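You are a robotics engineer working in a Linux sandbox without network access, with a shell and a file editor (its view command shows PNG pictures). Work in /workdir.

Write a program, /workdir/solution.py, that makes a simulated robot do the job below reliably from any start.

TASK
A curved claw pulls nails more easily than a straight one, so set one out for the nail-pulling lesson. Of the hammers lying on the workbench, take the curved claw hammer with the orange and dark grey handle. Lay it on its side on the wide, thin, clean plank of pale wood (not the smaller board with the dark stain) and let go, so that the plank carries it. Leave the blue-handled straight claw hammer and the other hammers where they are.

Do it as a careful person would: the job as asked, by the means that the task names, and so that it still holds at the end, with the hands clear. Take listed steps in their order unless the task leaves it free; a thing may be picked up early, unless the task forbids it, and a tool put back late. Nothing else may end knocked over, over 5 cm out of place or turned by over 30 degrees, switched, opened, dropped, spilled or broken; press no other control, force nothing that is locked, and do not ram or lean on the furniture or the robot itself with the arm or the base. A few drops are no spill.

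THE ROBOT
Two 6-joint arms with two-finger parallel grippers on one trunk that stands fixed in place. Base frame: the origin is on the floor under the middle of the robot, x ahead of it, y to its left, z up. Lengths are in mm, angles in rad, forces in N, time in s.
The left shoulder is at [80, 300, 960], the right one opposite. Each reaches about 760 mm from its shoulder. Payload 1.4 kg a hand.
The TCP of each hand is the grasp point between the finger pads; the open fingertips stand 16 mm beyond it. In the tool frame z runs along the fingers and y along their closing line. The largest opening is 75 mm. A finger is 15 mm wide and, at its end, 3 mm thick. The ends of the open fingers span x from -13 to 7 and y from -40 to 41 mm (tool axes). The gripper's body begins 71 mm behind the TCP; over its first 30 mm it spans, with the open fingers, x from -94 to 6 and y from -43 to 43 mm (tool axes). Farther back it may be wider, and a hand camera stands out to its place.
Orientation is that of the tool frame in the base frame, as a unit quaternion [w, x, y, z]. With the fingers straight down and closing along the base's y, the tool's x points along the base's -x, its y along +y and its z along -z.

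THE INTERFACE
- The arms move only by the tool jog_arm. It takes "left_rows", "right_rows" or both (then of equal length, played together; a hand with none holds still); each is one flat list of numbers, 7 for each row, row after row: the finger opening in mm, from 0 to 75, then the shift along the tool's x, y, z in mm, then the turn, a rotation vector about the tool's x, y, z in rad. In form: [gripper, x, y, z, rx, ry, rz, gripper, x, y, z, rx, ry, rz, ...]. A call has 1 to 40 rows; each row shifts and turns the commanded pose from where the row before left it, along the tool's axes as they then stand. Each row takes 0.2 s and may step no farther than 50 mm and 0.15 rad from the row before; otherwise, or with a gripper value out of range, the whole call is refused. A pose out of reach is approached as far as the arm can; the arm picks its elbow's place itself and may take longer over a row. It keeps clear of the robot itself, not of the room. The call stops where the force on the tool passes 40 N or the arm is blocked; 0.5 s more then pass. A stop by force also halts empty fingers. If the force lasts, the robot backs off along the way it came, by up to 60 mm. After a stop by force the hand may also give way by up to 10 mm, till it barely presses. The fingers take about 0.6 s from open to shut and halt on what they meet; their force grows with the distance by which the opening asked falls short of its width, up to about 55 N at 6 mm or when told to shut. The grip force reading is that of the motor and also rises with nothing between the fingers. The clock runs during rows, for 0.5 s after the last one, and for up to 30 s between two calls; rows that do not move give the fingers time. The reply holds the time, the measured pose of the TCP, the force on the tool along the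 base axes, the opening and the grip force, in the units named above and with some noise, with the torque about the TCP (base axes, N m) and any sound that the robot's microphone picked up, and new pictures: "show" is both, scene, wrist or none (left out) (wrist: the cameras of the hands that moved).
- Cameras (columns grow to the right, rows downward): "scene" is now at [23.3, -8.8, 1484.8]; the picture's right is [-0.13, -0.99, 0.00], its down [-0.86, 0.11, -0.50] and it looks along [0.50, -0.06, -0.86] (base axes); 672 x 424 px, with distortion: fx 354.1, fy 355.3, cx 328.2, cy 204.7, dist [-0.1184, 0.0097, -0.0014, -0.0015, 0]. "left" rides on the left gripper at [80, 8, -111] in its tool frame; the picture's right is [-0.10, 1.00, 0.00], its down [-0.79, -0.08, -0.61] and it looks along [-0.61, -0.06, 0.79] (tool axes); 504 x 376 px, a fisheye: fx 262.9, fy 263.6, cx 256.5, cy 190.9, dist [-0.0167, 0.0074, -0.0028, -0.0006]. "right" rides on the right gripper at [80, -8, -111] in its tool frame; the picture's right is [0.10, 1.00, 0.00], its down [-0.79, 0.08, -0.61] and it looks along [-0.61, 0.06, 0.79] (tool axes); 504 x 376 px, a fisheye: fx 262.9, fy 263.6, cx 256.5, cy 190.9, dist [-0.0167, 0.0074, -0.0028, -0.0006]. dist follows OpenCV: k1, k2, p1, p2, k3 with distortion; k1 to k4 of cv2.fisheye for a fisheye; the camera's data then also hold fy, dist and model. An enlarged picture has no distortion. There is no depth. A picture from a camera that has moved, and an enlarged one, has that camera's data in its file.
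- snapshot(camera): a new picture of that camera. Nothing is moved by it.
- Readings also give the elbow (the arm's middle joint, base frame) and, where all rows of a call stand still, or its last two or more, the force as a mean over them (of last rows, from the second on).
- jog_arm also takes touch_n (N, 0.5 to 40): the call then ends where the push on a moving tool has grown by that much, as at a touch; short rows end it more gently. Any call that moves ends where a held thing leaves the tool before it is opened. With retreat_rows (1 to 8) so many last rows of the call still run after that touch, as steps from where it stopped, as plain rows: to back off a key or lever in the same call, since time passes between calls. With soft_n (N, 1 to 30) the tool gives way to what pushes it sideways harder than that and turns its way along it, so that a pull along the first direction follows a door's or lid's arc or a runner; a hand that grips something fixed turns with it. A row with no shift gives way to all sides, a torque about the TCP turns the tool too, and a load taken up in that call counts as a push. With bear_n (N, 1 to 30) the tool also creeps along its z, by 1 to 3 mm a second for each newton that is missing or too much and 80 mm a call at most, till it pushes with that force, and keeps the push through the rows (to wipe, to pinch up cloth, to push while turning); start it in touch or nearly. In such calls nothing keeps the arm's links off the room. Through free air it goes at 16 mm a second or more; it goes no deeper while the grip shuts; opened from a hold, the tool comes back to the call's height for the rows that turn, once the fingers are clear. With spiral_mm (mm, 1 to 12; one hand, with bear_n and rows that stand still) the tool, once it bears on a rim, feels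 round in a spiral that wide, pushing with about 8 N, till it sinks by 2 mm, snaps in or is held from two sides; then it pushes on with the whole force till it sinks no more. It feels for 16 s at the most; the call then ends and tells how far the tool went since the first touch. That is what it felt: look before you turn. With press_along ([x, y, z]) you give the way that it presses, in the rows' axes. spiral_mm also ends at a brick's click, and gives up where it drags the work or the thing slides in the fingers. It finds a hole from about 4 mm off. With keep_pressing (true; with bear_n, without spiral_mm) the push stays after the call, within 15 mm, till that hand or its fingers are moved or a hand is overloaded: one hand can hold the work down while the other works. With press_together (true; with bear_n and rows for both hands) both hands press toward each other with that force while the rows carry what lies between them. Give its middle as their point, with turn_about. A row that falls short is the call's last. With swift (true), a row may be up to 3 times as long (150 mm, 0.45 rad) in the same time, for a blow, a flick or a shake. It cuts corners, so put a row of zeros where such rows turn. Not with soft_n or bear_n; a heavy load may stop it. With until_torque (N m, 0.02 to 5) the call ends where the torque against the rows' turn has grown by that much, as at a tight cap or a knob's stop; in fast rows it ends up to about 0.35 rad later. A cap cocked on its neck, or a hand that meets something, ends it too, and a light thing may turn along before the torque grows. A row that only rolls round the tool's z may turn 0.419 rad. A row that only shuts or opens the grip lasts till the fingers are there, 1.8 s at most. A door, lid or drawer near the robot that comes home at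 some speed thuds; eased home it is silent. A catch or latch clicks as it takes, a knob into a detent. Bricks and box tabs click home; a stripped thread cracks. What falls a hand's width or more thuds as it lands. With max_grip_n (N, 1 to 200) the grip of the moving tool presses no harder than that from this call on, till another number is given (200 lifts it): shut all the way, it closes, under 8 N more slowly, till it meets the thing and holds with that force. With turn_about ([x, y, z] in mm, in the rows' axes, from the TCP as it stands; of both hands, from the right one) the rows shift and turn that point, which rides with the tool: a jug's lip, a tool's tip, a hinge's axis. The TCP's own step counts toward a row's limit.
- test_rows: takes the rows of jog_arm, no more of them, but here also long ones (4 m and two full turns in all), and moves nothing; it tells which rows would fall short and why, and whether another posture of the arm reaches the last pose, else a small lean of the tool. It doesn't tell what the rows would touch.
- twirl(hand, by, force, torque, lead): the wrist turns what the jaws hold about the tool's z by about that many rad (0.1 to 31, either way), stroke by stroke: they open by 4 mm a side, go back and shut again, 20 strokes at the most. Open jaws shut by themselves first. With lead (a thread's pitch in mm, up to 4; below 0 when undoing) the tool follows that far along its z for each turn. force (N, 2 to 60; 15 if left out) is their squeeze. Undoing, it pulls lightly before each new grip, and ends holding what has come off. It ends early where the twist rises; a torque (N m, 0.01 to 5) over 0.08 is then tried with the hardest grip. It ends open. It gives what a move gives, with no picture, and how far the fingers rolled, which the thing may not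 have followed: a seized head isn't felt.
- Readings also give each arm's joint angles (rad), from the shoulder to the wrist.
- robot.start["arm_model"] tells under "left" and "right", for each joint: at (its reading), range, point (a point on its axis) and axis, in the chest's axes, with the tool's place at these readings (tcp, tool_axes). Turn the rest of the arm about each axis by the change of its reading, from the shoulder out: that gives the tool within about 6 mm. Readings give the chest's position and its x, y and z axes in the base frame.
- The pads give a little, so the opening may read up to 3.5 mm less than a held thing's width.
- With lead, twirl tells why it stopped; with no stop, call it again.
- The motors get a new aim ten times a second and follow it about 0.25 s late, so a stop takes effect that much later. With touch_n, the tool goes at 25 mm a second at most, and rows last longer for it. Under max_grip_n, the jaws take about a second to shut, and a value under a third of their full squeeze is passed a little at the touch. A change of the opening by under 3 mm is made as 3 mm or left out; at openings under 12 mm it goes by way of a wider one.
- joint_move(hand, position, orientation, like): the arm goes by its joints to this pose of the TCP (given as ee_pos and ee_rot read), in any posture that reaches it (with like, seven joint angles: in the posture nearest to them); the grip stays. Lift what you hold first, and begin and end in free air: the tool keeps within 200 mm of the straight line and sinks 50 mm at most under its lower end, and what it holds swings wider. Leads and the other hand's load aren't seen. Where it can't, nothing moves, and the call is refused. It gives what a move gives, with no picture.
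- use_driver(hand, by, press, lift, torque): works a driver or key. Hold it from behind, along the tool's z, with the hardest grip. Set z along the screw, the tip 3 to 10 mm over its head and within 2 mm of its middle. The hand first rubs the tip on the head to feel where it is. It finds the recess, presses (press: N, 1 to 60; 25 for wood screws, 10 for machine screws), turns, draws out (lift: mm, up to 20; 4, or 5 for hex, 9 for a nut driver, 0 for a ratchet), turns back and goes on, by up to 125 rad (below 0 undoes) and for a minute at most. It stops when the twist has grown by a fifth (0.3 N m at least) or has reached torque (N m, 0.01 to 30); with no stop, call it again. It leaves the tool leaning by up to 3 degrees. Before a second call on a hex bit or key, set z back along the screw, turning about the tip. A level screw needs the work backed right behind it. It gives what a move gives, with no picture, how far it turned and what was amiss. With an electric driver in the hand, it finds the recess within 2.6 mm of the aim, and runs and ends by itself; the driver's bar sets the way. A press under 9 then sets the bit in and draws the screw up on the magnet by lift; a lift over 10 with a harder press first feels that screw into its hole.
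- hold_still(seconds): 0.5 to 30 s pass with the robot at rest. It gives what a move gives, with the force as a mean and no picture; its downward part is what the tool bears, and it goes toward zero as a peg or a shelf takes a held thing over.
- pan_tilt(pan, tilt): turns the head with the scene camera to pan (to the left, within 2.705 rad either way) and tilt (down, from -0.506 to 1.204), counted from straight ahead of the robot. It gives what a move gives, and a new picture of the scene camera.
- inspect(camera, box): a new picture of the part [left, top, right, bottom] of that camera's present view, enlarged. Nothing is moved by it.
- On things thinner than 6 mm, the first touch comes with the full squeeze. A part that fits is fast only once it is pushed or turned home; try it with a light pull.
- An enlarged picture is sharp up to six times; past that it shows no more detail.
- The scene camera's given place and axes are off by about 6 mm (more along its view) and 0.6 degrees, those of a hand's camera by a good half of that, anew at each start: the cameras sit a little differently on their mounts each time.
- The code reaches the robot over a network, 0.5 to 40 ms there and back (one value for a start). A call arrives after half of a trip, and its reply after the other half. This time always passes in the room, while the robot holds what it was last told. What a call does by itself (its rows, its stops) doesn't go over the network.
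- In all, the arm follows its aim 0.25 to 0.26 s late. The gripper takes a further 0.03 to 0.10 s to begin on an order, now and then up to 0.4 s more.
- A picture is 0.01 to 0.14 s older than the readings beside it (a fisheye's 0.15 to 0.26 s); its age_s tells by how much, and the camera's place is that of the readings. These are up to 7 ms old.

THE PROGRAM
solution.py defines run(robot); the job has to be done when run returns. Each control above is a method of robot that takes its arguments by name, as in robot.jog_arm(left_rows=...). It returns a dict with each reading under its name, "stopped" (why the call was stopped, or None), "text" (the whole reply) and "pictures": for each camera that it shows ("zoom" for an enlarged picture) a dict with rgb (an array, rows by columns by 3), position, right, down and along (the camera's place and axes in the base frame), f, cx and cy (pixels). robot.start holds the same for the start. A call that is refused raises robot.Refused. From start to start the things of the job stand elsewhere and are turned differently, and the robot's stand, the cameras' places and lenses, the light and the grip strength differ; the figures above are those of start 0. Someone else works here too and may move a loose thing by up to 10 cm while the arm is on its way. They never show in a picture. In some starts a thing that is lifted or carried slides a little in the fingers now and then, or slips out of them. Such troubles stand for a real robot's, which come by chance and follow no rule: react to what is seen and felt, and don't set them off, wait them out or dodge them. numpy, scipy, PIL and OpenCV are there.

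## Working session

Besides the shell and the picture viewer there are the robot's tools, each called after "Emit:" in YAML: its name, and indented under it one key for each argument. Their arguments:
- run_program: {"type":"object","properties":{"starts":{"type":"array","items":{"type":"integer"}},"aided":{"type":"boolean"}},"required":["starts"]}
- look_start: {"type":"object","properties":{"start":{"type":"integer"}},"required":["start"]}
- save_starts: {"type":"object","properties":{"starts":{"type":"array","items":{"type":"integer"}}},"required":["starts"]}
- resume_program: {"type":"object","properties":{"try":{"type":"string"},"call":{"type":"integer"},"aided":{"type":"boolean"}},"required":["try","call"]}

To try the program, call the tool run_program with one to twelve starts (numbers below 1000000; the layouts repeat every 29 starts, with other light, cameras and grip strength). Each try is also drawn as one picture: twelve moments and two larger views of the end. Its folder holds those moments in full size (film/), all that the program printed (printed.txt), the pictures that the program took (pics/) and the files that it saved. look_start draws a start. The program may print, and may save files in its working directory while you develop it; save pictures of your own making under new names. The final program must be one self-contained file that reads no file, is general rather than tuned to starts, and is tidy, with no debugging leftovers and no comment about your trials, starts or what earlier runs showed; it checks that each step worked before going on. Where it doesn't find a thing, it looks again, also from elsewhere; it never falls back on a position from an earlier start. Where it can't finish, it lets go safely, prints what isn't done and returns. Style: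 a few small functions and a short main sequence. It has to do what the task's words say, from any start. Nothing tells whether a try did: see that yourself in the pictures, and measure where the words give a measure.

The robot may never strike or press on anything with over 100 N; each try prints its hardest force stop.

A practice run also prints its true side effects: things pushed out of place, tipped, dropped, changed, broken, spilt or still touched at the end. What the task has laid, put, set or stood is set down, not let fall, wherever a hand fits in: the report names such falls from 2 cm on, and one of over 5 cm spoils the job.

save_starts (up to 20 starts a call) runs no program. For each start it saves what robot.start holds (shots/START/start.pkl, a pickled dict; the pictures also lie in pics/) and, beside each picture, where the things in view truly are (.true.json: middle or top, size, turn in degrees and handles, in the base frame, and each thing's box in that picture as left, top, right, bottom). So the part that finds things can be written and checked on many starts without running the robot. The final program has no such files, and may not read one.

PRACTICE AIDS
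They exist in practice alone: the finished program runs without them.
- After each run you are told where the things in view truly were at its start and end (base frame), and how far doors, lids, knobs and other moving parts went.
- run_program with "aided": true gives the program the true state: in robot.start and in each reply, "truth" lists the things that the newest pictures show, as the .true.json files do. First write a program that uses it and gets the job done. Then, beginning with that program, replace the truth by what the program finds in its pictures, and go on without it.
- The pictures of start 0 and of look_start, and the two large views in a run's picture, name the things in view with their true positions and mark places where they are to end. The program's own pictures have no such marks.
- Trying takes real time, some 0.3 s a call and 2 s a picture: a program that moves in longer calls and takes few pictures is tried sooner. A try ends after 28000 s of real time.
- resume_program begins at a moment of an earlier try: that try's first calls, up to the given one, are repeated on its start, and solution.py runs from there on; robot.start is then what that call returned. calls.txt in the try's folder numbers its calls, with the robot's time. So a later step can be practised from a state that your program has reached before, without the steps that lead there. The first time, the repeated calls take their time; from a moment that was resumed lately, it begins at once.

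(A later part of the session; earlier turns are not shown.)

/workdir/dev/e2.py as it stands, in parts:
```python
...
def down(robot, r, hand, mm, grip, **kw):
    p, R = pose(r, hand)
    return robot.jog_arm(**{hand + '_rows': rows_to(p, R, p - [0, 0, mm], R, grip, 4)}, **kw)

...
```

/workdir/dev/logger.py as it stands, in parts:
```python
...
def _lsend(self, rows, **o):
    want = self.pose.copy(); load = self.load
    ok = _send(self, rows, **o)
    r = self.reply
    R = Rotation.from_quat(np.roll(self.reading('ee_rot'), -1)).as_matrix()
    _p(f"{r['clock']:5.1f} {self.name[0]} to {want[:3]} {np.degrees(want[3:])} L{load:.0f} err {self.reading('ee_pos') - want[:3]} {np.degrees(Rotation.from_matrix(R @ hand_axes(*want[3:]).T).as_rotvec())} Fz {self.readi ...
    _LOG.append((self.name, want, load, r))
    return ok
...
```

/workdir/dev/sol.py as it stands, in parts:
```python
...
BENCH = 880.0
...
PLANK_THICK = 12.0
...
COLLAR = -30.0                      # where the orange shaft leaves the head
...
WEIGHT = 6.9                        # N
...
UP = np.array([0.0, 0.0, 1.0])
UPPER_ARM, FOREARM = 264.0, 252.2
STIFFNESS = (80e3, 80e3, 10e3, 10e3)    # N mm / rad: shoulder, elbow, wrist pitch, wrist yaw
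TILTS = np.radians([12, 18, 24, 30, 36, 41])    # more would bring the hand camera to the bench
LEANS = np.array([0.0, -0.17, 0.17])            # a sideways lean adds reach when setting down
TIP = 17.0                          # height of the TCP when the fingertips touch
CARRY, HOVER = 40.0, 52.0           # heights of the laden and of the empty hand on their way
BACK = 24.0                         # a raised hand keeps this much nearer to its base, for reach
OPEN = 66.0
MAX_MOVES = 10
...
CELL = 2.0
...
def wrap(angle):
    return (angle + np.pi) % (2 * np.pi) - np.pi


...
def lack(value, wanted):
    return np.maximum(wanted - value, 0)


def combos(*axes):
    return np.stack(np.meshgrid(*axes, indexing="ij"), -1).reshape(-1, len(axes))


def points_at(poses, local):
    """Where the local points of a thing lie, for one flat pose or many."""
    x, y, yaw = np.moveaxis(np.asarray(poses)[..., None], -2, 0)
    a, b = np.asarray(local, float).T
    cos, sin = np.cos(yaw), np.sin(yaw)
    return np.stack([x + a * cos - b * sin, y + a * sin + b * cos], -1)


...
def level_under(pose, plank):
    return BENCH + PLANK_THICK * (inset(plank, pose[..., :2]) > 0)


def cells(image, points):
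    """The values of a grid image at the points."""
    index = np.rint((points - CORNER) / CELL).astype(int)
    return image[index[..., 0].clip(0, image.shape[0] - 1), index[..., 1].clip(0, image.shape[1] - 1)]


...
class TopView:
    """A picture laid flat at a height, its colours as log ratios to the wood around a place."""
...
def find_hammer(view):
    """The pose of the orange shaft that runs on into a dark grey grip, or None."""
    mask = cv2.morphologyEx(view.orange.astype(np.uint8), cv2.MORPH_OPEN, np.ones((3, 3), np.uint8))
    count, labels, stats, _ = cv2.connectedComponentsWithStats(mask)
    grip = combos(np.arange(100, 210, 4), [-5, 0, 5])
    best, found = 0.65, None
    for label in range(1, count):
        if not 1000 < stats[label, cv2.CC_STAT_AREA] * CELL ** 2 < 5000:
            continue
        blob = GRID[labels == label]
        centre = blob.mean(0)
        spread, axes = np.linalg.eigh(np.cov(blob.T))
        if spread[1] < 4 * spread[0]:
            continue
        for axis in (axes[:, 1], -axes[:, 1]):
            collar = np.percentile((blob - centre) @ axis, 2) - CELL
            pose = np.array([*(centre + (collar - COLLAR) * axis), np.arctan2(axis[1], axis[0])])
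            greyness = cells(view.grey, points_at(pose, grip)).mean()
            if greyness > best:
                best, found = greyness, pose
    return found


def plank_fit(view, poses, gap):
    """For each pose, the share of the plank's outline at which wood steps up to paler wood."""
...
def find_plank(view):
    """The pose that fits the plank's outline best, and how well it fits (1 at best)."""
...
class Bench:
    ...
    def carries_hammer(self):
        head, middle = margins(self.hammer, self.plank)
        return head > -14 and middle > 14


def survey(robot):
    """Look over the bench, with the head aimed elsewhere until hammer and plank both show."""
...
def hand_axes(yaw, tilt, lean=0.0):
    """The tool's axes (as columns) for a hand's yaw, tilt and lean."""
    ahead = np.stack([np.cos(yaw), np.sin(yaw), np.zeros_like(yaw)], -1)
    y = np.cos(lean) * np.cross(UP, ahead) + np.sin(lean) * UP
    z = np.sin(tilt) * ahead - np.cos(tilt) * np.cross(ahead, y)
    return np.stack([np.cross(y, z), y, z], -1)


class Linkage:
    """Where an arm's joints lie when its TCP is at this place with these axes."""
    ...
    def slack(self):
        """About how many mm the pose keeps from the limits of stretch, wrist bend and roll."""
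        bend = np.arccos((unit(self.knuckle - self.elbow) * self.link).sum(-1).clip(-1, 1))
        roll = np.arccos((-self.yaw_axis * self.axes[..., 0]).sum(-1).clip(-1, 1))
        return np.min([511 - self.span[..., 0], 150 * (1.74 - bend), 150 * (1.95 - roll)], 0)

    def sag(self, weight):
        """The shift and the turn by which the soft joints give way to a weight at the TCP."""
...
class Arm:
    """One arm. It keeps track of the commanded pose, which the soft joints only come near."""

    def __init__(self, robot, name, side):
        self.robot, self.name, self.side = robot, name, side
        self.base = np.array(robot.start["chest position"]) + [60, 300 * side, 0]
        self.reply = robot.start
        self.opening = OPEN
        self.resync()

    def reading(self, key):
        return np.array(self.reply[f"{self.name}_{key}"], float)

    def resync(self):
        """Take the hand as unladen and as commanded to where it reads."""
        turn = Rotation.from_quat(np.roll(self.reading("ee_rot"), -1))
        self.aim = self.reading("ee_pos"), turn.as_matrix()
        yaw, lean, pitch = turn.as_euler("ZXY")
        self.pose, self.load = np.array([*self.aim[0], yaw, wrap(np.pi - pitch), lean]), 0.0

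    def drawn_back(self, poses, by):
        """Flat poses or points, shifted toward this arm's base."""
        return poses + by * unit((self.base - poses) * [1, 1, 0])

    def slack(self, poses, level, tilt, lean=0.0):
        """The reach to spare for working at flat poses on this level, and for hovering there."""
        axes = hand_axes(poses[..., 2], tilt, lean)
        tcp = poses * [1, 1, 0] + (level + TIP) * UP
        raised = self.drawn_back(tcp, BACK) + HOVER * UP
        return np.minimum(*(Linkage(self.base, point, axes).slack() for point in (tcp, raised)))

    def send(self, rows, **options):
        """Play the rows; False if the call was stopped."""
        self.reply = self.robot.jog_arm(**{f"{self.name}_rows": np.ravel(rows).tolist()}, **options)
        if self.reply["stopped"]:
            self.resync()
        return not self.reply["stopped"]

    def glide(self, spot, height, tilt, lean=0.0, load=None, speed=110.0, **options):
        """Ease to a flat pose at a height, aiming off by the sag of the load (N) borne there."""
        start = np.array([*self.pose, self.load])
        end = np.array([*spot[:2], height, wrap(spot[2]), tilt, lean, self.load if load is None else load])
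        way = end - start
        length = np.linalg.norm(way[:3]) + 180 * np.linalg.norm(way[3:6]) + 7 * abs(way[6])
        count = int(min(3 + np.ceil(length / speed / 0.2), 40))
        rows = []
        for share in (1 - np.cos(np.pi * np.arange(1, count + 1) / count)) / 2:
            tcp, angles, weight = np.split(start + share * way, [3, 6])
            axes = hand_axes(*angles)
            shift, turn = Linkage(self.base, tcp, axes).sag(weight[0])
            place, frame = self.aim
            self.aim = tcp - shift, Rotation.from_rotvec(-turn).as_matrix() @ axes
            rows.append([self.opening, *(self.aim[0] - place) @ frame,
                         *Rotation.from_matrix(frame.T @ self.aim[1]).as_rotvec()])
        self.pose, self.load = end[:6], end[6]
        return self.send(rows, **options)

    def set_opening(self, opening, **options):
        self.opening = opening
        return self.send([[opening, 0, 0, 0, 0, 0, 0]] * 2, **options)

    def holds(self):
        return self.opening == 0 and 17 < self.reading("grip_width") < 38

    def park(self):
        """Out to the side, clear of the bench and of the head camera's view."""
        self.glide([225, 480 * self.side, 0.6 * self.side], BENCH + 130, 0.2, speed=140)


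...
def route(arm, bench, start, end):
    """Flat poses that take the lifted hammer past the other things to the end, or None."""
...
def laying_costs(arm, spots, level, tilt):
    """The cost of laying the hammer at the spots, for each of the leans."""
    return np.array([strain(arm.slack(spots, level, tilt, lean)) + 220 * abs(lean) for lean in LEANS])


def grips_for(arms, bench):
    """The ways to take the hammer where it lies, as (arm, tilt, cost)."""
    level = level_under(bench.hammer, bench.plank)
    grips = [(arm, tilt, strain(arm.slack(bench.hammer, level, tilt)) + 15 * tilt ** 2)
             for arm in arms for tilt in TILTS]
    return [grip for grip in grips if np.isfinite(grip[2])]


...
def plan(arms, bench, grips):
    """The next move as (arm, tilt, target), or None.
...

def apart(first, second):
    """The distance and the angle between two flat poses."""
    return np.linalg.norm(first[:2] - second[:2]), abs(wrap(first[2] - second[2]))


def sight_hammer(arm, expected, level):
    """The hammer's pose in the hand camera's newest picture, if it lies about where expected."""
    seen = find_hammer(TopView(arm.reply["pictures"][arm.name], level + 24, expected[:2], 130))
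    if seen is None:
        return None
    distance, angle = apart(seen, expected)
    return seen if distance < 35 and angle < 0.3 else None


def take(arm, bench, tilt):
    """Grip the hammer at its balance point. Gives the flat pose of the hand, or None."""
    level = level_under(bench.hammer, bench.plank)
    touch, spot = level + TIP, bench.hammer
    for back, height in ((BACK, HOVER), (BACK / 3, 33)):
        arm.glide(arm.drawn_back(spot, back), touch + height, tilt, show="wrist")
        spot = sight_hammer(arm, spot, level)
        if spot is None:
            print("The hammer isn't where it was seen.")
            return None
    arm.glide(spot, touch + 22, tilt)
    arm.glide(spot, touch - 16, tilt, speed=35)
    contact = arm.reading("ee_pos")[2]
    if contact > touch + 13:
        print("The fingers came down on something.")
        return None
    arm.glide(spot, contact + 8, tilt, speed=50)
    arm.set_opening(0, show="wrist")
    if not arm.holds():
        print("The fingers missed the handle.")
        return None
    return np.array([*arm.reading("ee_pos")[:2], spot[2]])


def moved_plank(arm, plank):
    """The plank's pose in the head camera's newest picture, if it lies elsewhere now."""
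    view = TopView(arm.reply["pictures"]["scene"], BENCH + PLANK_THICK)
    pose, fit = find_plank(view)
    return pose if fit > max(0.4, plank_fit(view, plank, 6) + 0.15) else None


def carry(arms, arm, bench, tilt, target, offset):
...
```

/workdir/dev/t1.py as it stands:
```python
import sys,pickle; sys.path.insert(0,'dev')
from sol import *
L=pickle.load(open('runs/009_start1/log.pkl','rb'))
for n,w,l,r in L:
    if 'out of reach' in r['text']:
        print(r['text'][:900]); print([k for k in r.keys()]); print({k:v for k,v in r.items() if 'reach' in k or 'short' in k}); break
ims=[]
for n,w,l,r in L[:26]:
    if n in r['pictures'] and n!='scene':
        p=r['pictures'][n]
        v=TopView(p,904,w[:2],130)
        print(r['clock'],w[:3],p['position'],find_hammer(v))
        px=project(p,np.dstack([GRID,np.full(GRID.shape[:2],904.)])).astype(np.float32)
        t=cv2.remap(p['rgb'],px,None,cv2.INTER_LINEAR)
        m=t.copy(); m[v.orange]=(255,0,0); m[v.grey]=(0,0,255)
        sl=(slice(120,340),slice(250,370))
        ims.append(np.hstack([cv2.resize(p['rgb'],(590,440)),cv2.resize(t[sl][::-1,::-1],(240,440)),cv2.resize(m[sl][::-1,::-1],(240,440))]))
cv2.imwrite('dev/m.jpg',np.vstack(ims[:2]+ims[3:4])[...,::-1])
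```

View /workdir/dev/m.jpg

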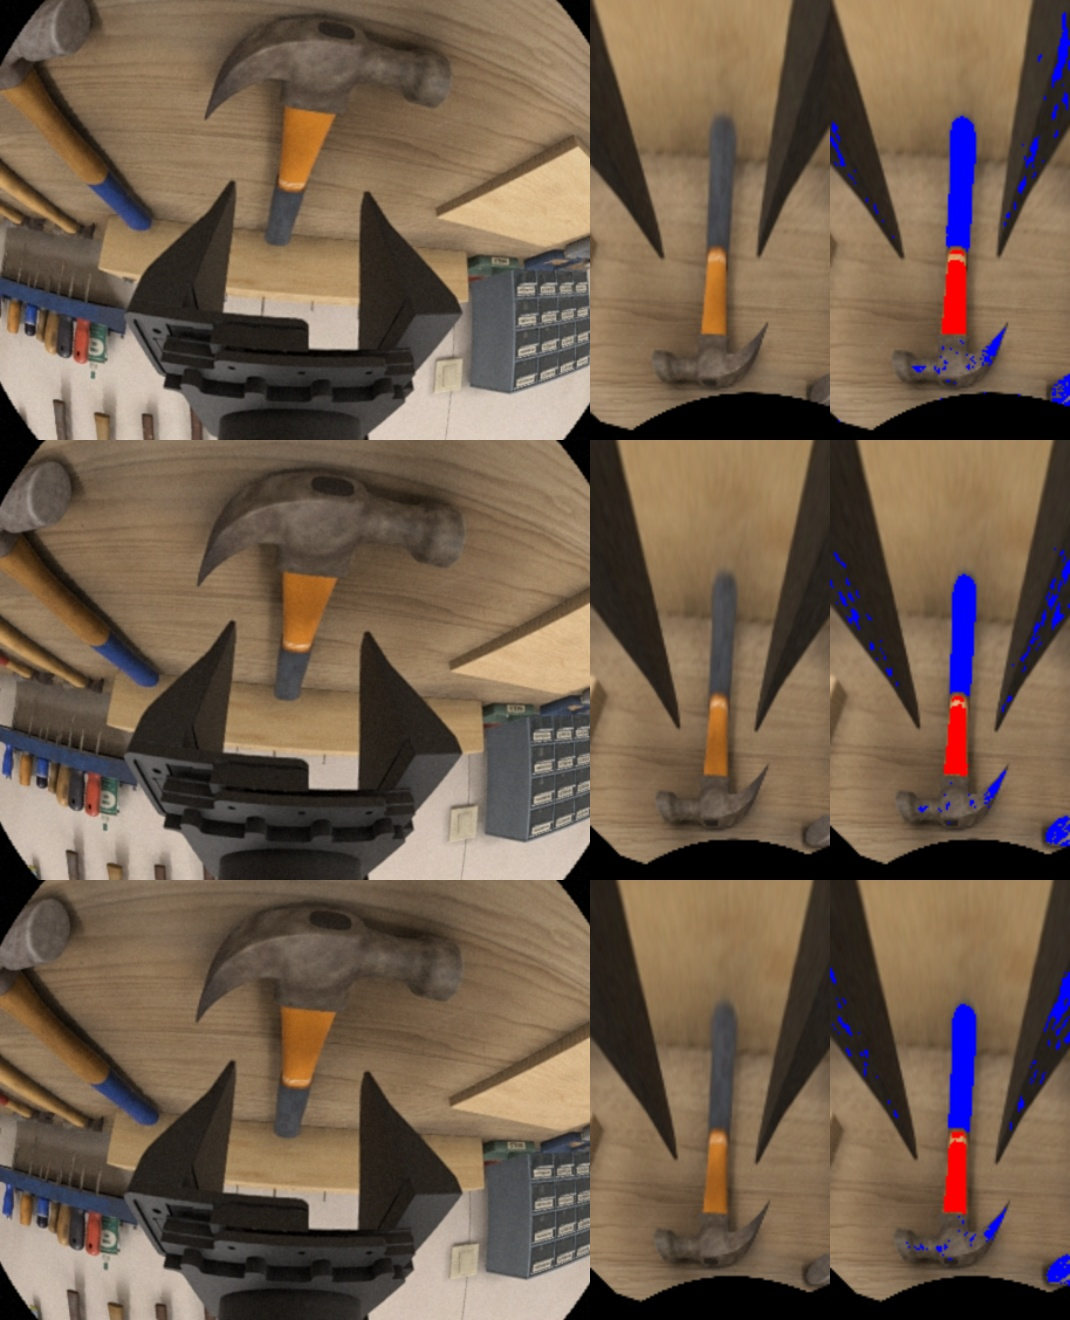

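```bash
cd /workdir; cp dev/sol.py dev/sol_v1.py; python3 - <<'E'
s=open('dev/sol.py').read()
def rep(a,b):
    global s
    assert s.count(a)==1,(s.count(a),a)
    s=s.replace(a,b)
rep("""    grip = combos(np.arange(100, 210, 4), [-5, 0, 5])
""","""    grip = combos(np.arange(15, 100, 4), [-4, 0, 4])
""")
rep("if not 1000 < stats[label, cv2.CC_STAT_AREA] * CELL ** 2 < 5000:","if not 900 < stats[label, cv2.CC_STAT_AREA] * CELL ** 2 < 8000:")
rep("""            collar = np.percentile((blob - centre) @ axis, 2) - CELL
            pose = np.array([*(centre + (collar - COLLAR) * axis), np.arctan2(axis[1], axis[0])])
            greyness = cells(view.grey, points_at(pose, grip)).mean()
            if greyness > best:
                best, found = greyness, pose
""","""            collar, end = np.percentile((blob - centre) @ axis, [2, 98])
            yaw = np.arctan2(axis[1], axis[0])
            greyness = cells(view.grey, points_at([*(centre + end * axis), yaw], grip)).mean()
            if greyness > best:
                best, found = greyness, np.array([*(centre + (collar - CELL - COLLAR) * axis), yaw])
""")
rep("UPPER_ARM, FOREARM = 264.0, 252.2\n","UPPER_ARM, FOREARM, STRETCH = 264.0, 252.2, 511.0\n")
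rep("np.min([511 - self.span[..., 0]","np.min([STRETCH - self.span[..., 0]")
rep('''    """One arm. It keeps track of the commanded pose, which the soft joints only come near."""
''','''    """One arm. It keeps track of the commanded pose, which the soft joints only come near.

    Flat poses are given in the head camera's figures; offset leads from those to the arm's own.
    """
''')
rep("""        self.opening = OPEN
        self.resync()
""","""        self.opening, self.load, self.offset = OPEN, 0.0, np.zeros(3)
        self.resync()
""")
rep('''        """Take the hand as unladen and as commanded to where it reads."""
        turn = Rotation.from_quat(np.roll(self.reading("ee_rot"), -1))
        self.aim = self.reading("ee_pos"), turn.as_matrix()
        yaw, lean, pitch = turn.as_euler("ZXY")
        self.pose, self.load = np.array([*self.aim[0], yaw, wrap(np.pi - pitch), lean]), 0.0
''','''        """Take the hand as commanded to where it reads."""
        yaw, lean, pitch = Rotation.from_quat(np.roll(self.reading("ee_rot"), -1)).as_euler("ZXY")
        self.pose = np.array([*self.reading("ee_pos"), yaw, wrap(np.pi - pitch), lean])
        self.aim = self.aim_for(self.pose, self.load)

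    def aim_for(self, pose, load):
        """The place and the axes to command, so that the hand sags to this pose under the load (N)."""
        axes = hand_axes(*pose[3:])
        shift, turn = Linkage(self.base, pose[:3], axes).sag(load)
        return pose[:3] - shift, Rotation.from_rotvec(-turn).as_matrix() @ axes

    def spot(self):
        """The flat pose at which the hand is."""
        return np.array([*self.reading("ee_pos")[:2], self.pose[3]]) - self.offset
''')
rep("""        axes = hand_axes(poses[..., 2], tilt, lean)
        tcp = poses""","""        poses = poses + self.offset
        axes = hand_axes(poses[..., 2], tilt, lean)
        tcp = poses""")
rep('''        """Play the rows; False if the call was stopped."""
''','''        """Play the rows; False if the call ended early."""
''')
rep('''        if self.reply["stopped"]:
            self.resync()
        return not self.reply["stopped"]
''','''        early = self.reply["stopped"] or "out of reach" in self.reply["text"]
        if early:
            self.resync()
        return not early
''')
a=s.index('        """Ease to a flat pose at a height'); b=s.index('    def set_opening')
s=s[:a]+'''        """Ease to a flat pose at a height, or as near as the arm stretches, taking on a new load."""
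        x, y, yaw = spot + self.offset
        tcp = np.array([x, y, height])
        tcp = self.drawn_back(tcp, lack(STRETCH + 2, Linkage(self.base, tcp, hand_axes(yaw, tilt, lean)).span))
        start = np.array([*self.pose, self.load])
        end = np.array([*tcp, wrap(yaw), tilt, lean, self.load if load is None else load])
        way = end - start
        length = np.linalg.norm(way[:3]) + 180 * np.linalg.norm(way[3:6]) + 7 * abs(way[6])
        count = int(min(3 + np.ceil(length / speed / 0.2), 40))
        rows = []
        for share in (1 - np.cos(np.pi * np.arange(1, count + 1) / count)) / 2:
            state = start + share * way
            (place, frame), self.aim = self.aim, self.aim_for(state[:6], state[6])
            rows.append([self.opening, *(self.aim[0] - place) @ frame,
                         *Rotation.from_matrix(frame.T @ self.aim[1]).as_rotvec()])
        self.pose, self.load = end[:6], end[6]
        return self.send(rows, **options)

'''+s[b:]
rep('''        self.glide([225, 480 * self.side, 0.6 * self.side], BENCH + 130, 0.2, speed=140)
''','''        self.glide([225, 480 * self.side, 0.6 * self.side] - self.offset, BENCH + 130, 0.2, speed=140)
        self.resync()
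''')
a=s.index('def apart(first'); 
s=s[:a]+'''def sight_hammer(arm, expected, level):
    """How far the hand camera's newest picture shows the hammer off the expected pose, or None.

    That camera judges lengths along the handle no better than the head's, so these count half.
    """
    seen = find_hammer(TopView(arm.reply["pictures"][arm.name], level + 24, expected[:2], 130))
    if seen is None:
        return None
    axis = np.array([np.cos(seen[2]), np.sin(seen[2])])
    shift, turn = (seen - expected)[:2], wrap(seen[2] - expected[2])
    if np.linalg.norm(shift) > 45 or abs(turn) > 0.3:
        return None
    return np.array([*(shift - axis * (shift @ axis) / 2), turn])


def take(arm, bench, tilt):
    """Grip the hammer at its balance point; False if that failed."""
    level = level_under(bench.hammer, bench.plank)
    touch, spot = level + TIP, bench.hammer
    arm.offset = np.zeros(3)
    for back, height in ((BACK, HOVER), (BACK / 3, 33)):
        arm.glide(arm.drawn_back(spot, back), touch + height, tilt, show="wrist")
        offset = sight_hammer(arm, spot, level)
        if offset is None:
            print("The hammer isn't where it was seen.")
            return False
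        arm.offset = offset
    arm.glide(spot, touch + 22, tilt)
    arm.glide(spot, touch - 16, tilt, speed=35)
    contact = arm.reading("ee_pos")[2]
    if contact > touch + 18:
        print("The fingers came down on something.")
        return False
    arm.glide(spot, contact + 8, tilt, speed=50)
    arm.set_opening(0, show="wrist")
    if not arm.holds():
        print("The fingers missed the handle.")
    return arm.holds()


def moved_plank(arm, plank):
    """The plank's pose in the head camera's newest picture, if it lies elsewhere now."""
    view = TopView(arm.reply["pictures"]["scene"], BENCH + PLANK_THICK)
    pose, fit = find_plank(view)
    return pose if fit > max(0.4, plank_fit(view, plank, 6) + 0.15) else None


def carry(arms, arm, bench, tilt, height):
    """Take the hammer at this height to the best place for it, anew if the plank has been moved.

    Gives the pose and the lean for laying it down.
    """
    for _ in range(4):
        move = plan(arms, bench, [(arm, tilt, 0)])
        if move is None:
            return bench.hammer, arm.pose[5]
        target = move[2]
        lean = LEANS[laying_costs(arm, target, level_under(target, bench.plank), tilt).argmin()]
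        path = route(arm, bench, bench.hammer, target)
        for pose in path:
            last = pose is path[-1]
            arm.glide(pose, height, tilt, lean * last, speed=70, show="both" if last else "none")
            if not arm.holds():
                return target, lean
        plank = moved_plank(arm, bench.plank)
        if plank is None:
            break
        print("The plank has been moved.")
        bench.plank, bench.hammer = plank, path[-1]
    return target, lean


def lay_down(arm, spot, height, tilt, lean):
    """Lower the hammer until the wood below has taken over its weight."""
    for above, load in ((16, None), (-2, None), (-6, 0.0)):
        if not arm.holds():
            print("The hammer slipped out of the fingers.")
            return
        arm.glide(spot, height + above, tilt, lean, load=load, speed=35)
        if above > 0:
            spot = spot + np.clip(spot - arm.spot(), -6, 6) / 2


def withdraw(arm):
    """Open the fingers, rise from between the things and park."""
    if arm.opening != OPEN:
        arm.set_opening(OPEN)
    height = BENCH + PLANK_THICK + TIP + HOVER
    arm.glide(arm.drawn_back(arm.spot(), BACK), height, *arm.pose[4:], load=0.0, speed=60)
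    arm.park()


def move_hammer(arms, bench, arm, tilt):
    """One pick and place; whatever comes of it, the hand ends empty and parked."""
    if take(arm, bench, tilt):
        gripped = arm.reading("ee_pos")[2]
        above_wood = gripped - level_under(bench.hammer, bench.plank)
        arm.offset = arm.offset + arm.spot() - bench.hammer
        arm.glide(bench.hammer, gripped + 6, tilt, load=WEIGHT, speed=50)
        target, lean = carry(arms, arm, bench, tilt, BENCH + above_wood + CARRY)
        lay_down(arm, target, level_under(target, bench.plank) + above_wood, tilt, lean)
    withdraw(arm)


def run(robot):
    arms = [Arm(robot, "left", 1), Arm(robot, "right", -1)]
    for arm in arms:
        arm.park()
    for moves_left in range(MAX_MOVES, -1, -1):
        bench = survey(robot)
        if bench is None:
            print("Not done: the hammer or the plank can't be found.")
            return
        if bench.carries_hammer():
            print("Done: the hammer lies on the plank.")
            return
        move = plan(arms, bench, grips_for(arms, bench))
        if move is None or not moves_left:
            print("Not done: the hammer can't be brought onto the plank.")
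            return
        move_hammer(arms, bench, *move[:2])
'''
open('dev/sol.py','w').write(s)
E
python3 - <<'E'
import sys; sys.path.insert(0,'/workdir/dev')
from sol import *
b=np.array([60,300,960.])
for p in ([640.4,217,960.4,-75.9,41,9.7],[634.3,186.9,973.5,-69.2,41,9.7]):
    p=np.array(p); p[3:]=np.radians(p[3:]); ax=hand_axes(*p[3:]); L=Linkage(b,p[:3],ax); sh,tu=L.sag(6.9)
    print(L.span,L.slack(),Linkage(b,p[:3]-sh,Rotation.from_rotvec(-tu).as_matrix()@ax).span, sh)
E
cd /workdir; python3 dev/t1.py | tail -8; cat dev/tsee.py | head -30
```

```text
[536.87647143] -25.87647142634023 [537.68034266] [-12.96103486   7.08366327 -42.0516685 ]
[523.65278664] -12.652786640980139 [524.52925874] [-14.58202742   6.97886081 -43.87105158]
16.9 [ 558.41462724 -134.7857541   949.        ] [ 433.  -146.4 1008.8] [ 5.74174583e+02 -1.36031944e+02 -4.45927143e-02]
18.5 [ 566.55856901 -138.46684994  930.        ] [ 438.5 -141.5  989.1] [ 5.73803572e+02 -1.37511799e+02 -4.59934088e-02]
35.2 [ 558.458205  -134.6818188  949.       ] [ 431.5 -148.1 1007.6] [ 5.74257486e+02 -1.36329394e+02 -5.01256163e-02]
36.9 [ 566.54822079 -138.71022851  930.        ] [ 439.4 -140.6  991.9] [ 5.76140444e+02 -1.37064835e+02 -4.69058134e-02]
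43.6 [ 576.14044365 -137.06483495  898.8       ] [ 450.1 -138.1  956.5] None
50.6 [503.52159531 -74.02048333 940.4       ] [379.4 -52.1 992.6] None
77.8 [499.1365238  -47.07305259 949.        ] [369.5 -14.9 983.9] [ 5.42372851e+02 -8.14865015e+01 -2.13997572e-01]
79.7 [536.10005485 -76.51892064 930.        ] [407.9 -43.2 965.8] [ 5.38028143e+02 -7.90569133e+01 -1.93966910e-01]
import sys, pickle, json, time; sys.path.insert(0,'dev')
from sol import *
np.set_printoptions(precision=1, suppress=True, linewidth=200)
ims=[]; E=[]
for i in range(int(sys.argv[1]),int(sys.argv[2])):
    s=pickle.load(open(f'shots/{i}/start.pkl','rb')); pic=s['pictures']['scene']
    t={x['name']:x for x in json.load(open(f'shots/{i}/pics/000_scene.true.json'))['things']}
    H=np.array(t['orange curved claw hammer']['centre'][:2]+[0.])-[86.5,0,0]; P=np.array(t['thin plank']['centre'][:2]+[np.radians(t['thin plank']['yaw'])])
    t0=time.time(); b=Bench(pic); dt=time.time()-t0
    v=TopView(pic,892); fit=plank_fit(v,b.plank,6)
    ep=b.plank-P; ep[2]=np.degrees(wrap(2*ep[2])/2)
    eh=None if b.hammer is None else (b.hammer-H)*[1,1,57.3]
    if eh is not None: E.append([*ep,*eh,*(ep-eh)[:2],fit])
    if not b.complete or fit<0.8 or abs(ep-eh).max()>9: print(i,b.complete,'plank',ep,round(fit,2),'hammer',eh,round(dt,1),s['chest position'])
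    if b.complete:
        px=project(pic,np.dstack([GRID,np.full(GRID.shape[:2],892)])).astype(np.float32)
        im=cv2.remap(pic['rgb'],px,None,1)[...,::-1].copy()
        im[(b.room>0)&(b.room<3.5)]=(0,0,255); im[(b.footing>0)&(b.footing<3.5)]=(0,255,0)
        ims.append(cv2.resize(im[::-1,::-1][40:,75:-75],None,fx=.55,fy=.55,interpolation=cv2.INTER_AREA))
E=np.array(E); np.set_printoptions(precision=2); print('mean',E.mean(0),'\nstd',E.std(0),'\nmax',abs(E).max(0))
ims=ims[:20]
cv2.imwrite('dev/m.jpg',np.vstack([np.hstack(ims[k:k+5]) for k in range(0,len(ims)-4,5)]))
```

```bash
cd /workdir; cat > dev/t2.py <<'E'
import sys,pickle; sys.path.insert(0,'dev')
from sol import *
np.set_printoptions(precision=2, suppress=True, linewidth=200)
L=pickle.load(open('runs/009_start1/log.pkl','rb'))
for n,w,l,r in L[22:40]:
    if n=='scene': continue
    b=np.array([60,300 if n=='left' else -300,960.])
    R=Rotation.from_quat(np.roll(r[n+'_ee_rot'],-1)).as_matrix(); K=Linkage(b,np.array(r[n+'_ee_pos']),R)
    print(r['clock'],K.span,K.elbow-r[n+'_elbow'],r[n+'_joint angles'], Linkage(b,w[:3],hand_axes(*w[3:])).span)
E
python3 dev/t2.py; python3 -c "
import pickle;s=pickle.load(open('/workdir/shots/0/start.pkl','rb'));print(s['arm_model']['left'])"
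```

```text
67.1 [365.28] [ 0.25  0.36 -0.04] [-0.813, -0.126, 0.0, 1.812, 1.257, 1.536, -0.211] [367.38]
77.8 [475.63] [-0.71 -0.55  0.24] [0.738, 0.733, 0.0, 1.037, 0.735, 1.929, 0.452] [475.85]
79.7 [510.11] [-0.77 -0.03  0.94] [0.733, 1.047, 0.0, 0.543, 0.894, 1.906, 0.415] [509.38]
81.1 [510.7] [ 0.75 -0.24 -1.08] [0.733, 1.066, 0.0, 0.539, 0.89, 1.909, 0.419] [509.63]
83.5 [499.78] [ 0.22 -0.26 -0.59] [0.738, 1.0, 0.0, 0.749, 0.724, 1.93, 0.421] [498.03]
85.4 [506.71] [-0.02  0.28  0.68] [0.737, 1.037, 0.0, 0.62, 0.834, 1.92, 0.421] [508.76]
86.8 [507.12] [ 0.42 -0.05 -0.25] [0.737, 1.038, 0.0, 0.62, 0.833, 1.918, 0.419] [508.76]
89.1 [514.73] [-0.14  0.42 -0.13] [0.735, 1.129, 0.0, 0.391, 0.949, 1.922, 0.422] [511.6]
90.9 [505.12] [ 0.14 -0.08  0.04] [0.737, 0.951, 0.0, 0.658, 0.894, 1.922, 0.422] [502.85]
98.1 [515.02] [ 1.66  0.41 -2.29] [0.096, 1.038, 0.0, 0.398, 1.169, 1.004, -1.025] [536.65]
100.5 [515.08] [ 0.09  0.49 -0.82] [0.094, 1.056, 0.0, 0.382, 1.185, 1.0, -1.025] [542.72]
102.2 [510.61] [ 0.29  0.39 -0.86] [0.087, 1.035, 0.0, 0.541, 1.066, 0.995, -1.031] [539.05]
105.0 [506.51] [-0.61 -0.15  0.38] [0.087, 1.004, 0.0, 0.623, 1.035, 0.993, -1.026] [537.64]
106.3 [506.81] [-0.38  0.26  0.49] [0.087, 1.011, 0.0, 0.621, 1.028, 0.99, -1.025] [537.64]
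108.3 [499.97] [ 0.54 -0.22 -0.36] [0.087, 0.873, 0.0, 0.747, 1.042, 0.99, -1.026] [529.17]
115.7 [332.63] [-0.25 -0.39  0.07] [-0.735, -0.41, 0.0, 1.983, 1.389, 1.559, -0.03] [367.38]
{'at': [-0.00506, 0.13858, 0.0, 2.06263, 0.94963, 1.57516, -0.00576], 'range': [[-2.58309, 3.01942], [-1.53589, 2.05949], [0.0, 0.0], [0.03491, 3.05433], [-1.53589, 1.53589], [0.03491, 3.10669], [-2.05949, 2.05949]], 'point': [[60.0, 300.0, -40.9], [80.0, 300.1, 0.0], [80.0, 300.1, 0.0], [116.5, 300.3, 261.5], [349.7, 301.5, 165.5], [388.5, 301.7, 91.1], [348.7, 301.6, 56.2]], 'axis': [[0.0, 0.0, -1.0], [-0.0051, 1.0, 0.0], [0.0, 0.0, 0.0], [-0.0051, 1.0, 0.0], [-0.0051, 1.0, 0.0], [0.9999, 0.0051, -0.0094], [0.0094, -0.0044, 0.9999]], 'slides': [False, False, False, False, False, False, False], 'tcp': [303.5, 302.2, -74.4], 'tool_axes': [[-1.0, 0.0007, 0.0094], [0.0007, 1.0, 0.0044], [-0.0094, 0.0044, -0.9999]]}
```

```bash
cd /workdir; python3 dev/tsee.py 0 30 | tail -5; python3 - <<'E'
s=open('/workdir/dev/logger.py').read()
s=s.replace("""[l for l in r['text'].split('\\n') if 'sound' in l or 'heard' in l or 'short' in l] or '')""","""[l[:150] for l in r['text'].split('\\n') if 'sound' in l or 'heard' in l or 'short' in l] or '')""")
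s=s.replace("""    want = self.pose.copy(); load = self.load
""","""    want = self.pose.copy(); load = self.load
    if self.opening == 0 and 'show' not in o: o['show'] = 'wrist'
""")
open('/workdir/dev/logger.py','w').write(s)
E
cat dev/sol.py dev/logger.py > solution.py
```

```text
1 True plank [-10.6   3.1   1.1] 1.0 hammer [-0.7  4.   1.7] 0.8 [0.1, 0.1, 960.0]
mean [ 0.85  2.22  0.16  3.53  2.78  0.79 -2.67 -0.55  1.  ] 
std [7.59 5.64 0.45 7.33 6.29 0.58 3.4  3.46 0.01] 
max [15.55 12.94  1.09 19.46 14.19  1.71  9.94  8.19  1.  ]
```

Emit:
run_program:
  starts: [1,2,3,4,8,9,11,26]
  aided: true

```text
start 1: the program ran to its end; ended at 101 s after 35 calls; force stops 0; side effects: none; picture: runs/010_start1/film.png
truly, at the start (base frame, mm): orange curved claw hammer middle [667.0, -131.0, 894.0], turned -90.0 degrees; thin plank middle [636.0, 190.0, 886.0], turned -101.0 degrees; blue straight claw hammer middle [656.0, -334.0, 895.0], turned -90.0 degrees; gripping tool drawer middle [629.0, 440.0, 746.0], slid to 0.0 (shut 0.0, open 360.0); measuring tool drawer middle [629.0, -60.0, 746.0], slid to 0.0 (shut 0.0, open 360.0); tack tray middle [710.0, 450.0, 891.0], turned -90.0 degrees; finishing tool drawer middle [629.0, -560.0, 746.0], slid to 0.0 (shut 0.0, open 360.0)
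truly, at the end (base frame, mm): orange curved claw hammer middle [659.0, 141.0, 905.0], turned -160.0 degrees; thin plank middle [636.0, 190.0, 886.0], turned -101.0 degrees; blue straight claw hammer middle [656.0, -334.0, 895.0], turned -90.0 degrees; oil dish middle [545.0, -765.0, 894.0], turned -90.0 degrees
truly, parts that move: gripping tool drawer slides from 0 (shut) to 360 (open) mm: 0 at the start, 0 to 0 on the way, 0 at the end; measuring tool drawer slides from 0 (shut) to 360 (open) mm: 0 at the start, 0 to 0 on the way, 0 at the end; finishing tool drawer slides from 0 (shut) to 360 (open) mm: 0 at the start, 0 to 0 on the way, 0 at the end; bench scale tare button slides from 0 (shut) to 2 (open) mm: -0 at the start, -0 to -0 on the way, -0 at the end
Not done: the hammer can't be brought onto the plank.

start 2: the program ran to its end; ended at 90 s after 32 calls; force stops 0; side effects: orange curved claw hammer was let fall 2 cm into its place; picture: runs/010_start2/film.png
truly, at the start (base frame, mm): orange curved claw hammer middle [617.0, -131.0, 894.0], turned -90.0 degrees; thin plank middle [469.0, 107.0, 886.0], turned 124.0 degrees; blue straight claw hammer middle [606.0, -334.0, 895.0], turned -90.0 degrees; gripping tool drawer middle [579.0, 440.0, 746.0], slid to 0.0 (shut 0.0, open 360.0); tack tray middle [660.0, 450.0, 891.0], turned -90.0 degrees; measuring tool drawer middle [579.0, -60.0, 746.0], slid to 0.0 (shut 0.0, open 360.0); finishing tool drawer middle [579.0, -560.0, 746.0], slid to 0.0 (shut 0.0, open 360.0); bench scale tare button middle [594.0, 625.0, 899.0], slid to -0.0 (shut 0.0, open 2.0)
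truly, at the end (base frame, mm): orange curved claw hammer middle [495.0, 36.0, 905.0], turned -138.0 degrees; thin plank middle [469.0, 107.0, 886.0], turned 125.0 degrees; blue straight claw hammer middle [606.0, -334.0, 895.0], turned -90.0 degrees; oil dish middle [495.0, -765.0, 894.0], turned -90.0 degrees; sanding block middle [405.0, -860.0, 895.0], turned -78.0 degrees; bench scale tare button middle [594.0, 625.0, 899.0], slid to -0.0 (shut 0.0, open 2.0)
truly, parts that move: gripping tool drawer slides from 0 (shut) to 360 (open) mm: 0 at the start, 0 to 0 on the way, 0 at the end; measuring tool drawer slides from 0 (shut) to 360 (open) mm: 0 at the start, 0 to 0 on the way, 0 at the end; finishing tool drawer slides from 0 (shut) to 360 (open) mm: 0 at the start, 0 to 0 on the way, 0 at the end; bench scale tare button slides from 0 (shut) to 2 (open) mm: -0 at the start, -0 to -0 on the way, -0 at the end
The hammer slipped out of the fingers.
Done: the hammer lies on the plank.

start 3: the program ran to its end; ended at 56 s after 19 calls; force stops 0; side effects: none; picture: runs/010_start3/film.png
truly, at the start (base frame, mm): orange curved claw hammer middle [617.0, -131.0, 894.0], turned -90.0 degrees; thin plank middle [438.0, 149.0, 886.0], turned -125.0 degrees; blue straight claw hammer middle [606.0, -334.0, 895.0], turned -90.0 degrees; gripping tool drawer middle [579.0, 440.0, 746.0], slid to 0.0 (shut 0.0, open 360.0); tack tray middle [660.0, 450.0, 891.0], turned -90.0 degrees; measuring tool drawer middle [579.0, -60.0, 746.0], slid to 0.0 (shut 0.0, open 360.0); finishing tool drawer middle [579.0, -560.0, 746.0], slid to 0.0 (shut 0.0, open 360.0); bench scale tare button middle [594.0, 625.0, 899.0], slid to -0.0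 (shut 0.0, open 2.0)
truly, at the end (base frame, mm): orange curved claw hammer middle [459.0, 189.0, 905.0], turned -37.0 degrees; thin plank middle [438.0, 149.0, 886.0], turned -125.0 degrees; blue straight claw hammer middle [606.0, -334.0, 895.0], turned -90.0 degrees; oil dish middle [495.0, -765.0, 894.0], turned -90.0 degrees; bench scale tare button middle [594.0, 625.0, 899.0], slid to -0.0 (shut 0.0, open 2.0); sanding block middle [405.0, -860.0, 895.0], turned -78.0 degrees; gripping tool drawer middle [579.0, 440.0, 746.0], slid to 0.0 (shut 0.0, open 360.0)
truly, parts that move: gripping tool drawer slides from 0 (shut) to 360 (open) mm: 0 at the start, 0 to 0 on the way, 0 at the end; measuring tool drawer slides from 0 (shut) to 360 (open) mm: 0 at the start, 0 to 0 on the way, 0 at the end; finishing tool drawer slides from 0 (shut) to 360 (open) mm: 0 at the start, 0 to 0 on the way, 0 at the end; bench scale tare button slides from 0 (shut) to 2 (open) mm: -0 at the start, -0 to -0 on the way, -0 at the end
Done: the hammer lies on the plank.

start 4: the program ran to its end; ended at 134 s after 47 calls; force stops 0; side effects: none; picture: runs/010_start4/film.png
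truly, at the start (base frame, mm): orange curved claw hammer middle [617.0, -131.0, 894.0], turned -90.0 degrees; thin plank middle [623.0, 107.0, 886.0], turned 113.0 degrees; blue straight claw hammer middle [606.0, -334.0, 895.0], turned -90.0 degrees; gripping tool drawer middle [579.0, 440.0, 746.0], slid to 0.0 (shut 0.0, open 360.0); tack tray middle [660.0, 450.0, 891.0], turned -90.0 degrees; measuring tool drawer middle [579.0, -60.0, 746.0], slid to 0.0 (shut 0.0, open 360.0); finishing tool drawer middle [579.0, -560.0, 746.0], slid to 0.0 (shut 0.0, open 360.0); bench scale tare button middle [594.0, 625.0, 899.0], slid to -0.0 (shut 0.0, open 2.0)
truly, at the end (base frame, mm): orange curved claw hammer middle [657.0, 70.0, 905.0], turned -148.0 degrees; thin plank middle [626.0, 109.0, 886.0], turned 113.0 degrees; blue straight claw hammer middle [606.0, -334.0, 895.0], turned -90.0 degrees; bench scale tare button middle [594.0, 625.0, 899.0], slid to -0.0 (shut 0.0, open 2.0); oil dish middle [495.0, -765.0, 894.0], turned -90.0 degrees; gripping tool drawer middle [579.0, 440.0, 746.0], slid to 0.0 (shut 0.0, open 360.0); sanding block middle [405.0, -860.0, 895.0], turned -78.0 degrees; tack tray middle [660.0, 450.0, 891.0], turned -90.0 degrees; finishing tool drawer middle [579.0, -560.0, 746.0], slid to 0.0 (shut 0.0, open 360.0)
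truly, parts that move: gripping tool drawer slides from 0 (shut) to 360 (open) mm: 0 at the start, 0 to 0 on the way, 0 at the end; measuring tool drawer slides from 0 (shut) to 360 (open) mm: 0 at the start, 0 to 0 on the way, 0 at the end; finishing tool drawer slides from 0 (shut) to 360 (open) mm: 0 at the start, 0 to 0 on the way, 0 at the end; bench scale tare button slides from 0 (shut) to 2 (open) mm: -0 at the start, -0 to -0 on the way, -0 at the end
The hammer slipped out of the fingers.
Done: the hammer lies on the plank.

start 8: the program ran to its end; ended at 56 s after 19 calls; force stops 0; side effects: none; picture: runs/010_start8/film.png
truly, at the start (base frame, mm): orange curved claw hammer middle [617.0, -181.0, 894.0], turned -90.0 degrees; thin plank middle [569.0, 70.0, 886.0], turned -101.0 degrees; blue straight claw hammer middle [606.0, -384.0, 895.0], turned -90.0 degrees; gripping tool drawer middle [579.0, 390.0, 746.0], slid to 0.0 (shut 0.0, open 360.0); measuring tool drawer middle [579.0, -110.0, 746.0], slid to 0.0 (shut 0.0, open 360.0); tack tray middle [660.0, 400.0, 891.0], turned -90.0 degrees; bench scale tare button middle [594.0, 575.0, 899.0], slid to -0.0 (shut 0.0, open 2.0); finishing tool drawer middle [579.0, -610.0, 746.0], slid to 0.0 (shut 0.0, open 360.0)
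truly, at the end (base frame, mm): orange curved claw hammer middle [591.0, 108.0, 905.0], turned -22.0 degrees; thin plank middle [569.0, 70.0, 886.0], turned -101.0 degrees; blue straight claw hammer middle [606.0, -384.0, 895.0], turned -90.0 degrees; bench scale tare button middle [594.0, 575.0, 899.0], slid to -0.0 (shut 0.0, open 2.0); oil dish middle [495.0, -815.0, 894.0], turned -90.0 degrees; gripping tool drawer middle [579.0, 390.0, 746.0], slid to 0.0 (shut 0.0, open 360.0)
truly, parts that move: gripping tool drawer slides from 0 (shut) to 360 (open) mm: 0 at the start, 0 to 0 on the way, 0 at the end; measuring tool drawer slides from 0 (shut) to 360 (open) mm: 0 at the start, 0 to 0 on the way, 0 at the end; bench scale tare button slides from 0 (shut) to 2 (open) mm: -0 at the start, -0 to -0 on the way, -0 at the end; finishing tool drawer slides from 0 (shut) to 360 (open) mm: 0 at the start, 0 to 0 on the way, 0 at the end
Done: the hammer lies on the plank.

start 9: the program ran to its end; ended at 101 s after 35 calls; force stops 0; side effects: none; picture: runs/010_start9/film.png
truly, at the start (base frame, mm): orange curved claw hammer middle [667.0, -181.0, 894.0], turned -90.0 degrees; thin plank middle [558.0, 162.0, 886.0], turned 75.0 degrees; blue straight claw hammer middle [656.0, -384.0, 895.0], turned -90.0 degrees; gripping tool drawer middle [629.0, 390.0, 746.0], slid to 0.0 (shut 0.0, open 360.0); measuring tool drawer middle [629.0, -110.0, 746.0], slid to 0.0 (shut 0.0, open 360.0); tack tray middle [710.0, 400.0, 891.0], turned -90.0 degrees; bench scale tare button middle [644.0, 575.0, 899.0], slid to -0.0 (shut 0.0, open 2.0)
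truly, at the end (base frame, mm): orange curved claw hammer middle [593.0, 106.0, 905.0], turned -170.0 degrees; thin plank middle [558.0, 162.0, 886.0], turned 75.0 degrees; blue straight claw hammer middle [656.0, -384.0, 895.0], turned -90.0 degrees; bench scale tare button middle [644.0, 575.0, 899.0], slid to -0.0 (shut 0.0, open 2.0)
truly, parts that move: gripping tool drawer slides from 0 (shut) to 360 (open) mm: 0 at the start, 0 to 0 on the way, 0 at the end; measuring tool drawer slides from 0 (shut) to 360 (open) mm: 0 at the start, 0 to 0 on the way, 0 at the end; bench scale tare button slides from 0 (shut) to 2 (open) mm: -0 at the start, -0 to -0 on the way, -0 at the end
Done: the hammer lies on the plank.

start 11: the program ran to its end; ended at 96 s after 35 calls; force stops 0; side effects: none; picture: runs/010_start11/film.png
truly, at the start (base frame, mm): orange curved claw hammer middle [617.0, -231.0, 894.0], turned -90.0 degrees; thin plank middle [606.0, 178.0, 886.0], turned 2.0 degrees; blue straight claw hammer middle [606.0, -434.0, 895.0], turned -90.0 degrees; gripping tool drawer middle [579.0, 340.0, 746.0], slid to 0.0 (shut 0.0, open 360.0); measuring tool drawer middle [579.0, -160.0, 746.0], slid to 0.0 (shut 0.0, open 360.0); tack tray middle [660.0, 350.0, 891.0], turned -90.0 degrees; bench scale tare button middle [594.0, 525.0, 899.0], slid to -0.0 (shut 0.0, open 2.0)
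truly, at the end (base frame, mm): orange curved claw hammer middle [656.0, 191.0, 911.0], turned -90.0 degrees; thin plank middle [606.0, 178.0, 886.0], turned 2.0 degrees; blue straight claw hammer middle [606.0, -434.0, 895.0], turned -90.0 degrees; bench scale tare button middle [594.0, 525.0, 899.0], slid to -0.0 (shut 0.0, open 2.0)
truly, parts that move: gripping tool drawer slides from 0 (shut) to 360 (open) mm: 0 at the start, 0 to 0 on the way, 0 at the end; measuring tool drawer slides from 0 (shut) to 360 (open) mm: 0 at the start, 0 to 0 on the way, 0 at the end; bench scale tare button slides from 0 (shut) to 2 (open) mm: -0 at the start, -0 to -0 on the way, -0 at the end
Done: the hammer lies on the plank.

start 26: the program ran to its end; ended at 132 s after 48 calls; force stops 0; side effects: none; picture: runs/010_start26/film.png
truly, at the start (base frame, mm): orange curved claw hammer middle [617.0, -181.0, 894.0], turned -90.0 degrees; thin plank middle [614.0, 123.0, 886.0], turned -16.0 degrees; blue straight claw hammer middle [606.0, -384.0, 895.0], turned -90.0 degrees; gripping tool drawer middle [579.0, 390.0, 746.0], slid to 0.0 (shut 0.0, open 360.0); measuring tool drawer middle [579.0, -110.0, 746.0], slid to 0.0 (shut 0.0, open 360.0); tack tray middle [660.0, 400.0, 891.0], turned -90.0 degrees; bench scale tare button middle [594.0, 575.0, 899.0], slid to -0.0 (shut 0.0, open 2.0); finishing tool drawer middle [579.0, -610.0, 746.0], slid to 0.0 (shut 0.0, open 360.0)
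truly, at the end (base frame, mm): orange curved claw hammer middle [651.0, 80.0, 905.0], turned -130.0 degrees; thin plank middle [621.0, 123.0, 886.0], turned -16.0 degrees; blue straight claw hammer middle [606.0, -384.0, 895.0], turned -90.0 degrees; bench scale tare button middle [594.0, 575.0, 899.0], slid to -0.0 (shut 0.0, open 2.0); oil dish middle [495.0, -815.0, 894.0], turned -90.0 degrees
truly, parts that move: gripping tool drawer slides from 0 (shut) to 360 (open) mm: 0 at the start, 0 to 0 on the way, 0 at the end; measuring tool drawer slides from 0 (shut) to 360 (open) mm: 0 at the start, 0 to 0 on the way, 0 at the end; bench scale tare button slides from 0 (shut) to 2 (open) mm: -0 at the start, -0 to -0 on the way, -0 at the end; finishing tool drawer slides from 0 (shut) to 360 (open) mm: 0 at the start, 0 to 0 on the way, 0 at the end
The hammer slipped out of the fingers.
Done: the hammer lies on the plank.
```

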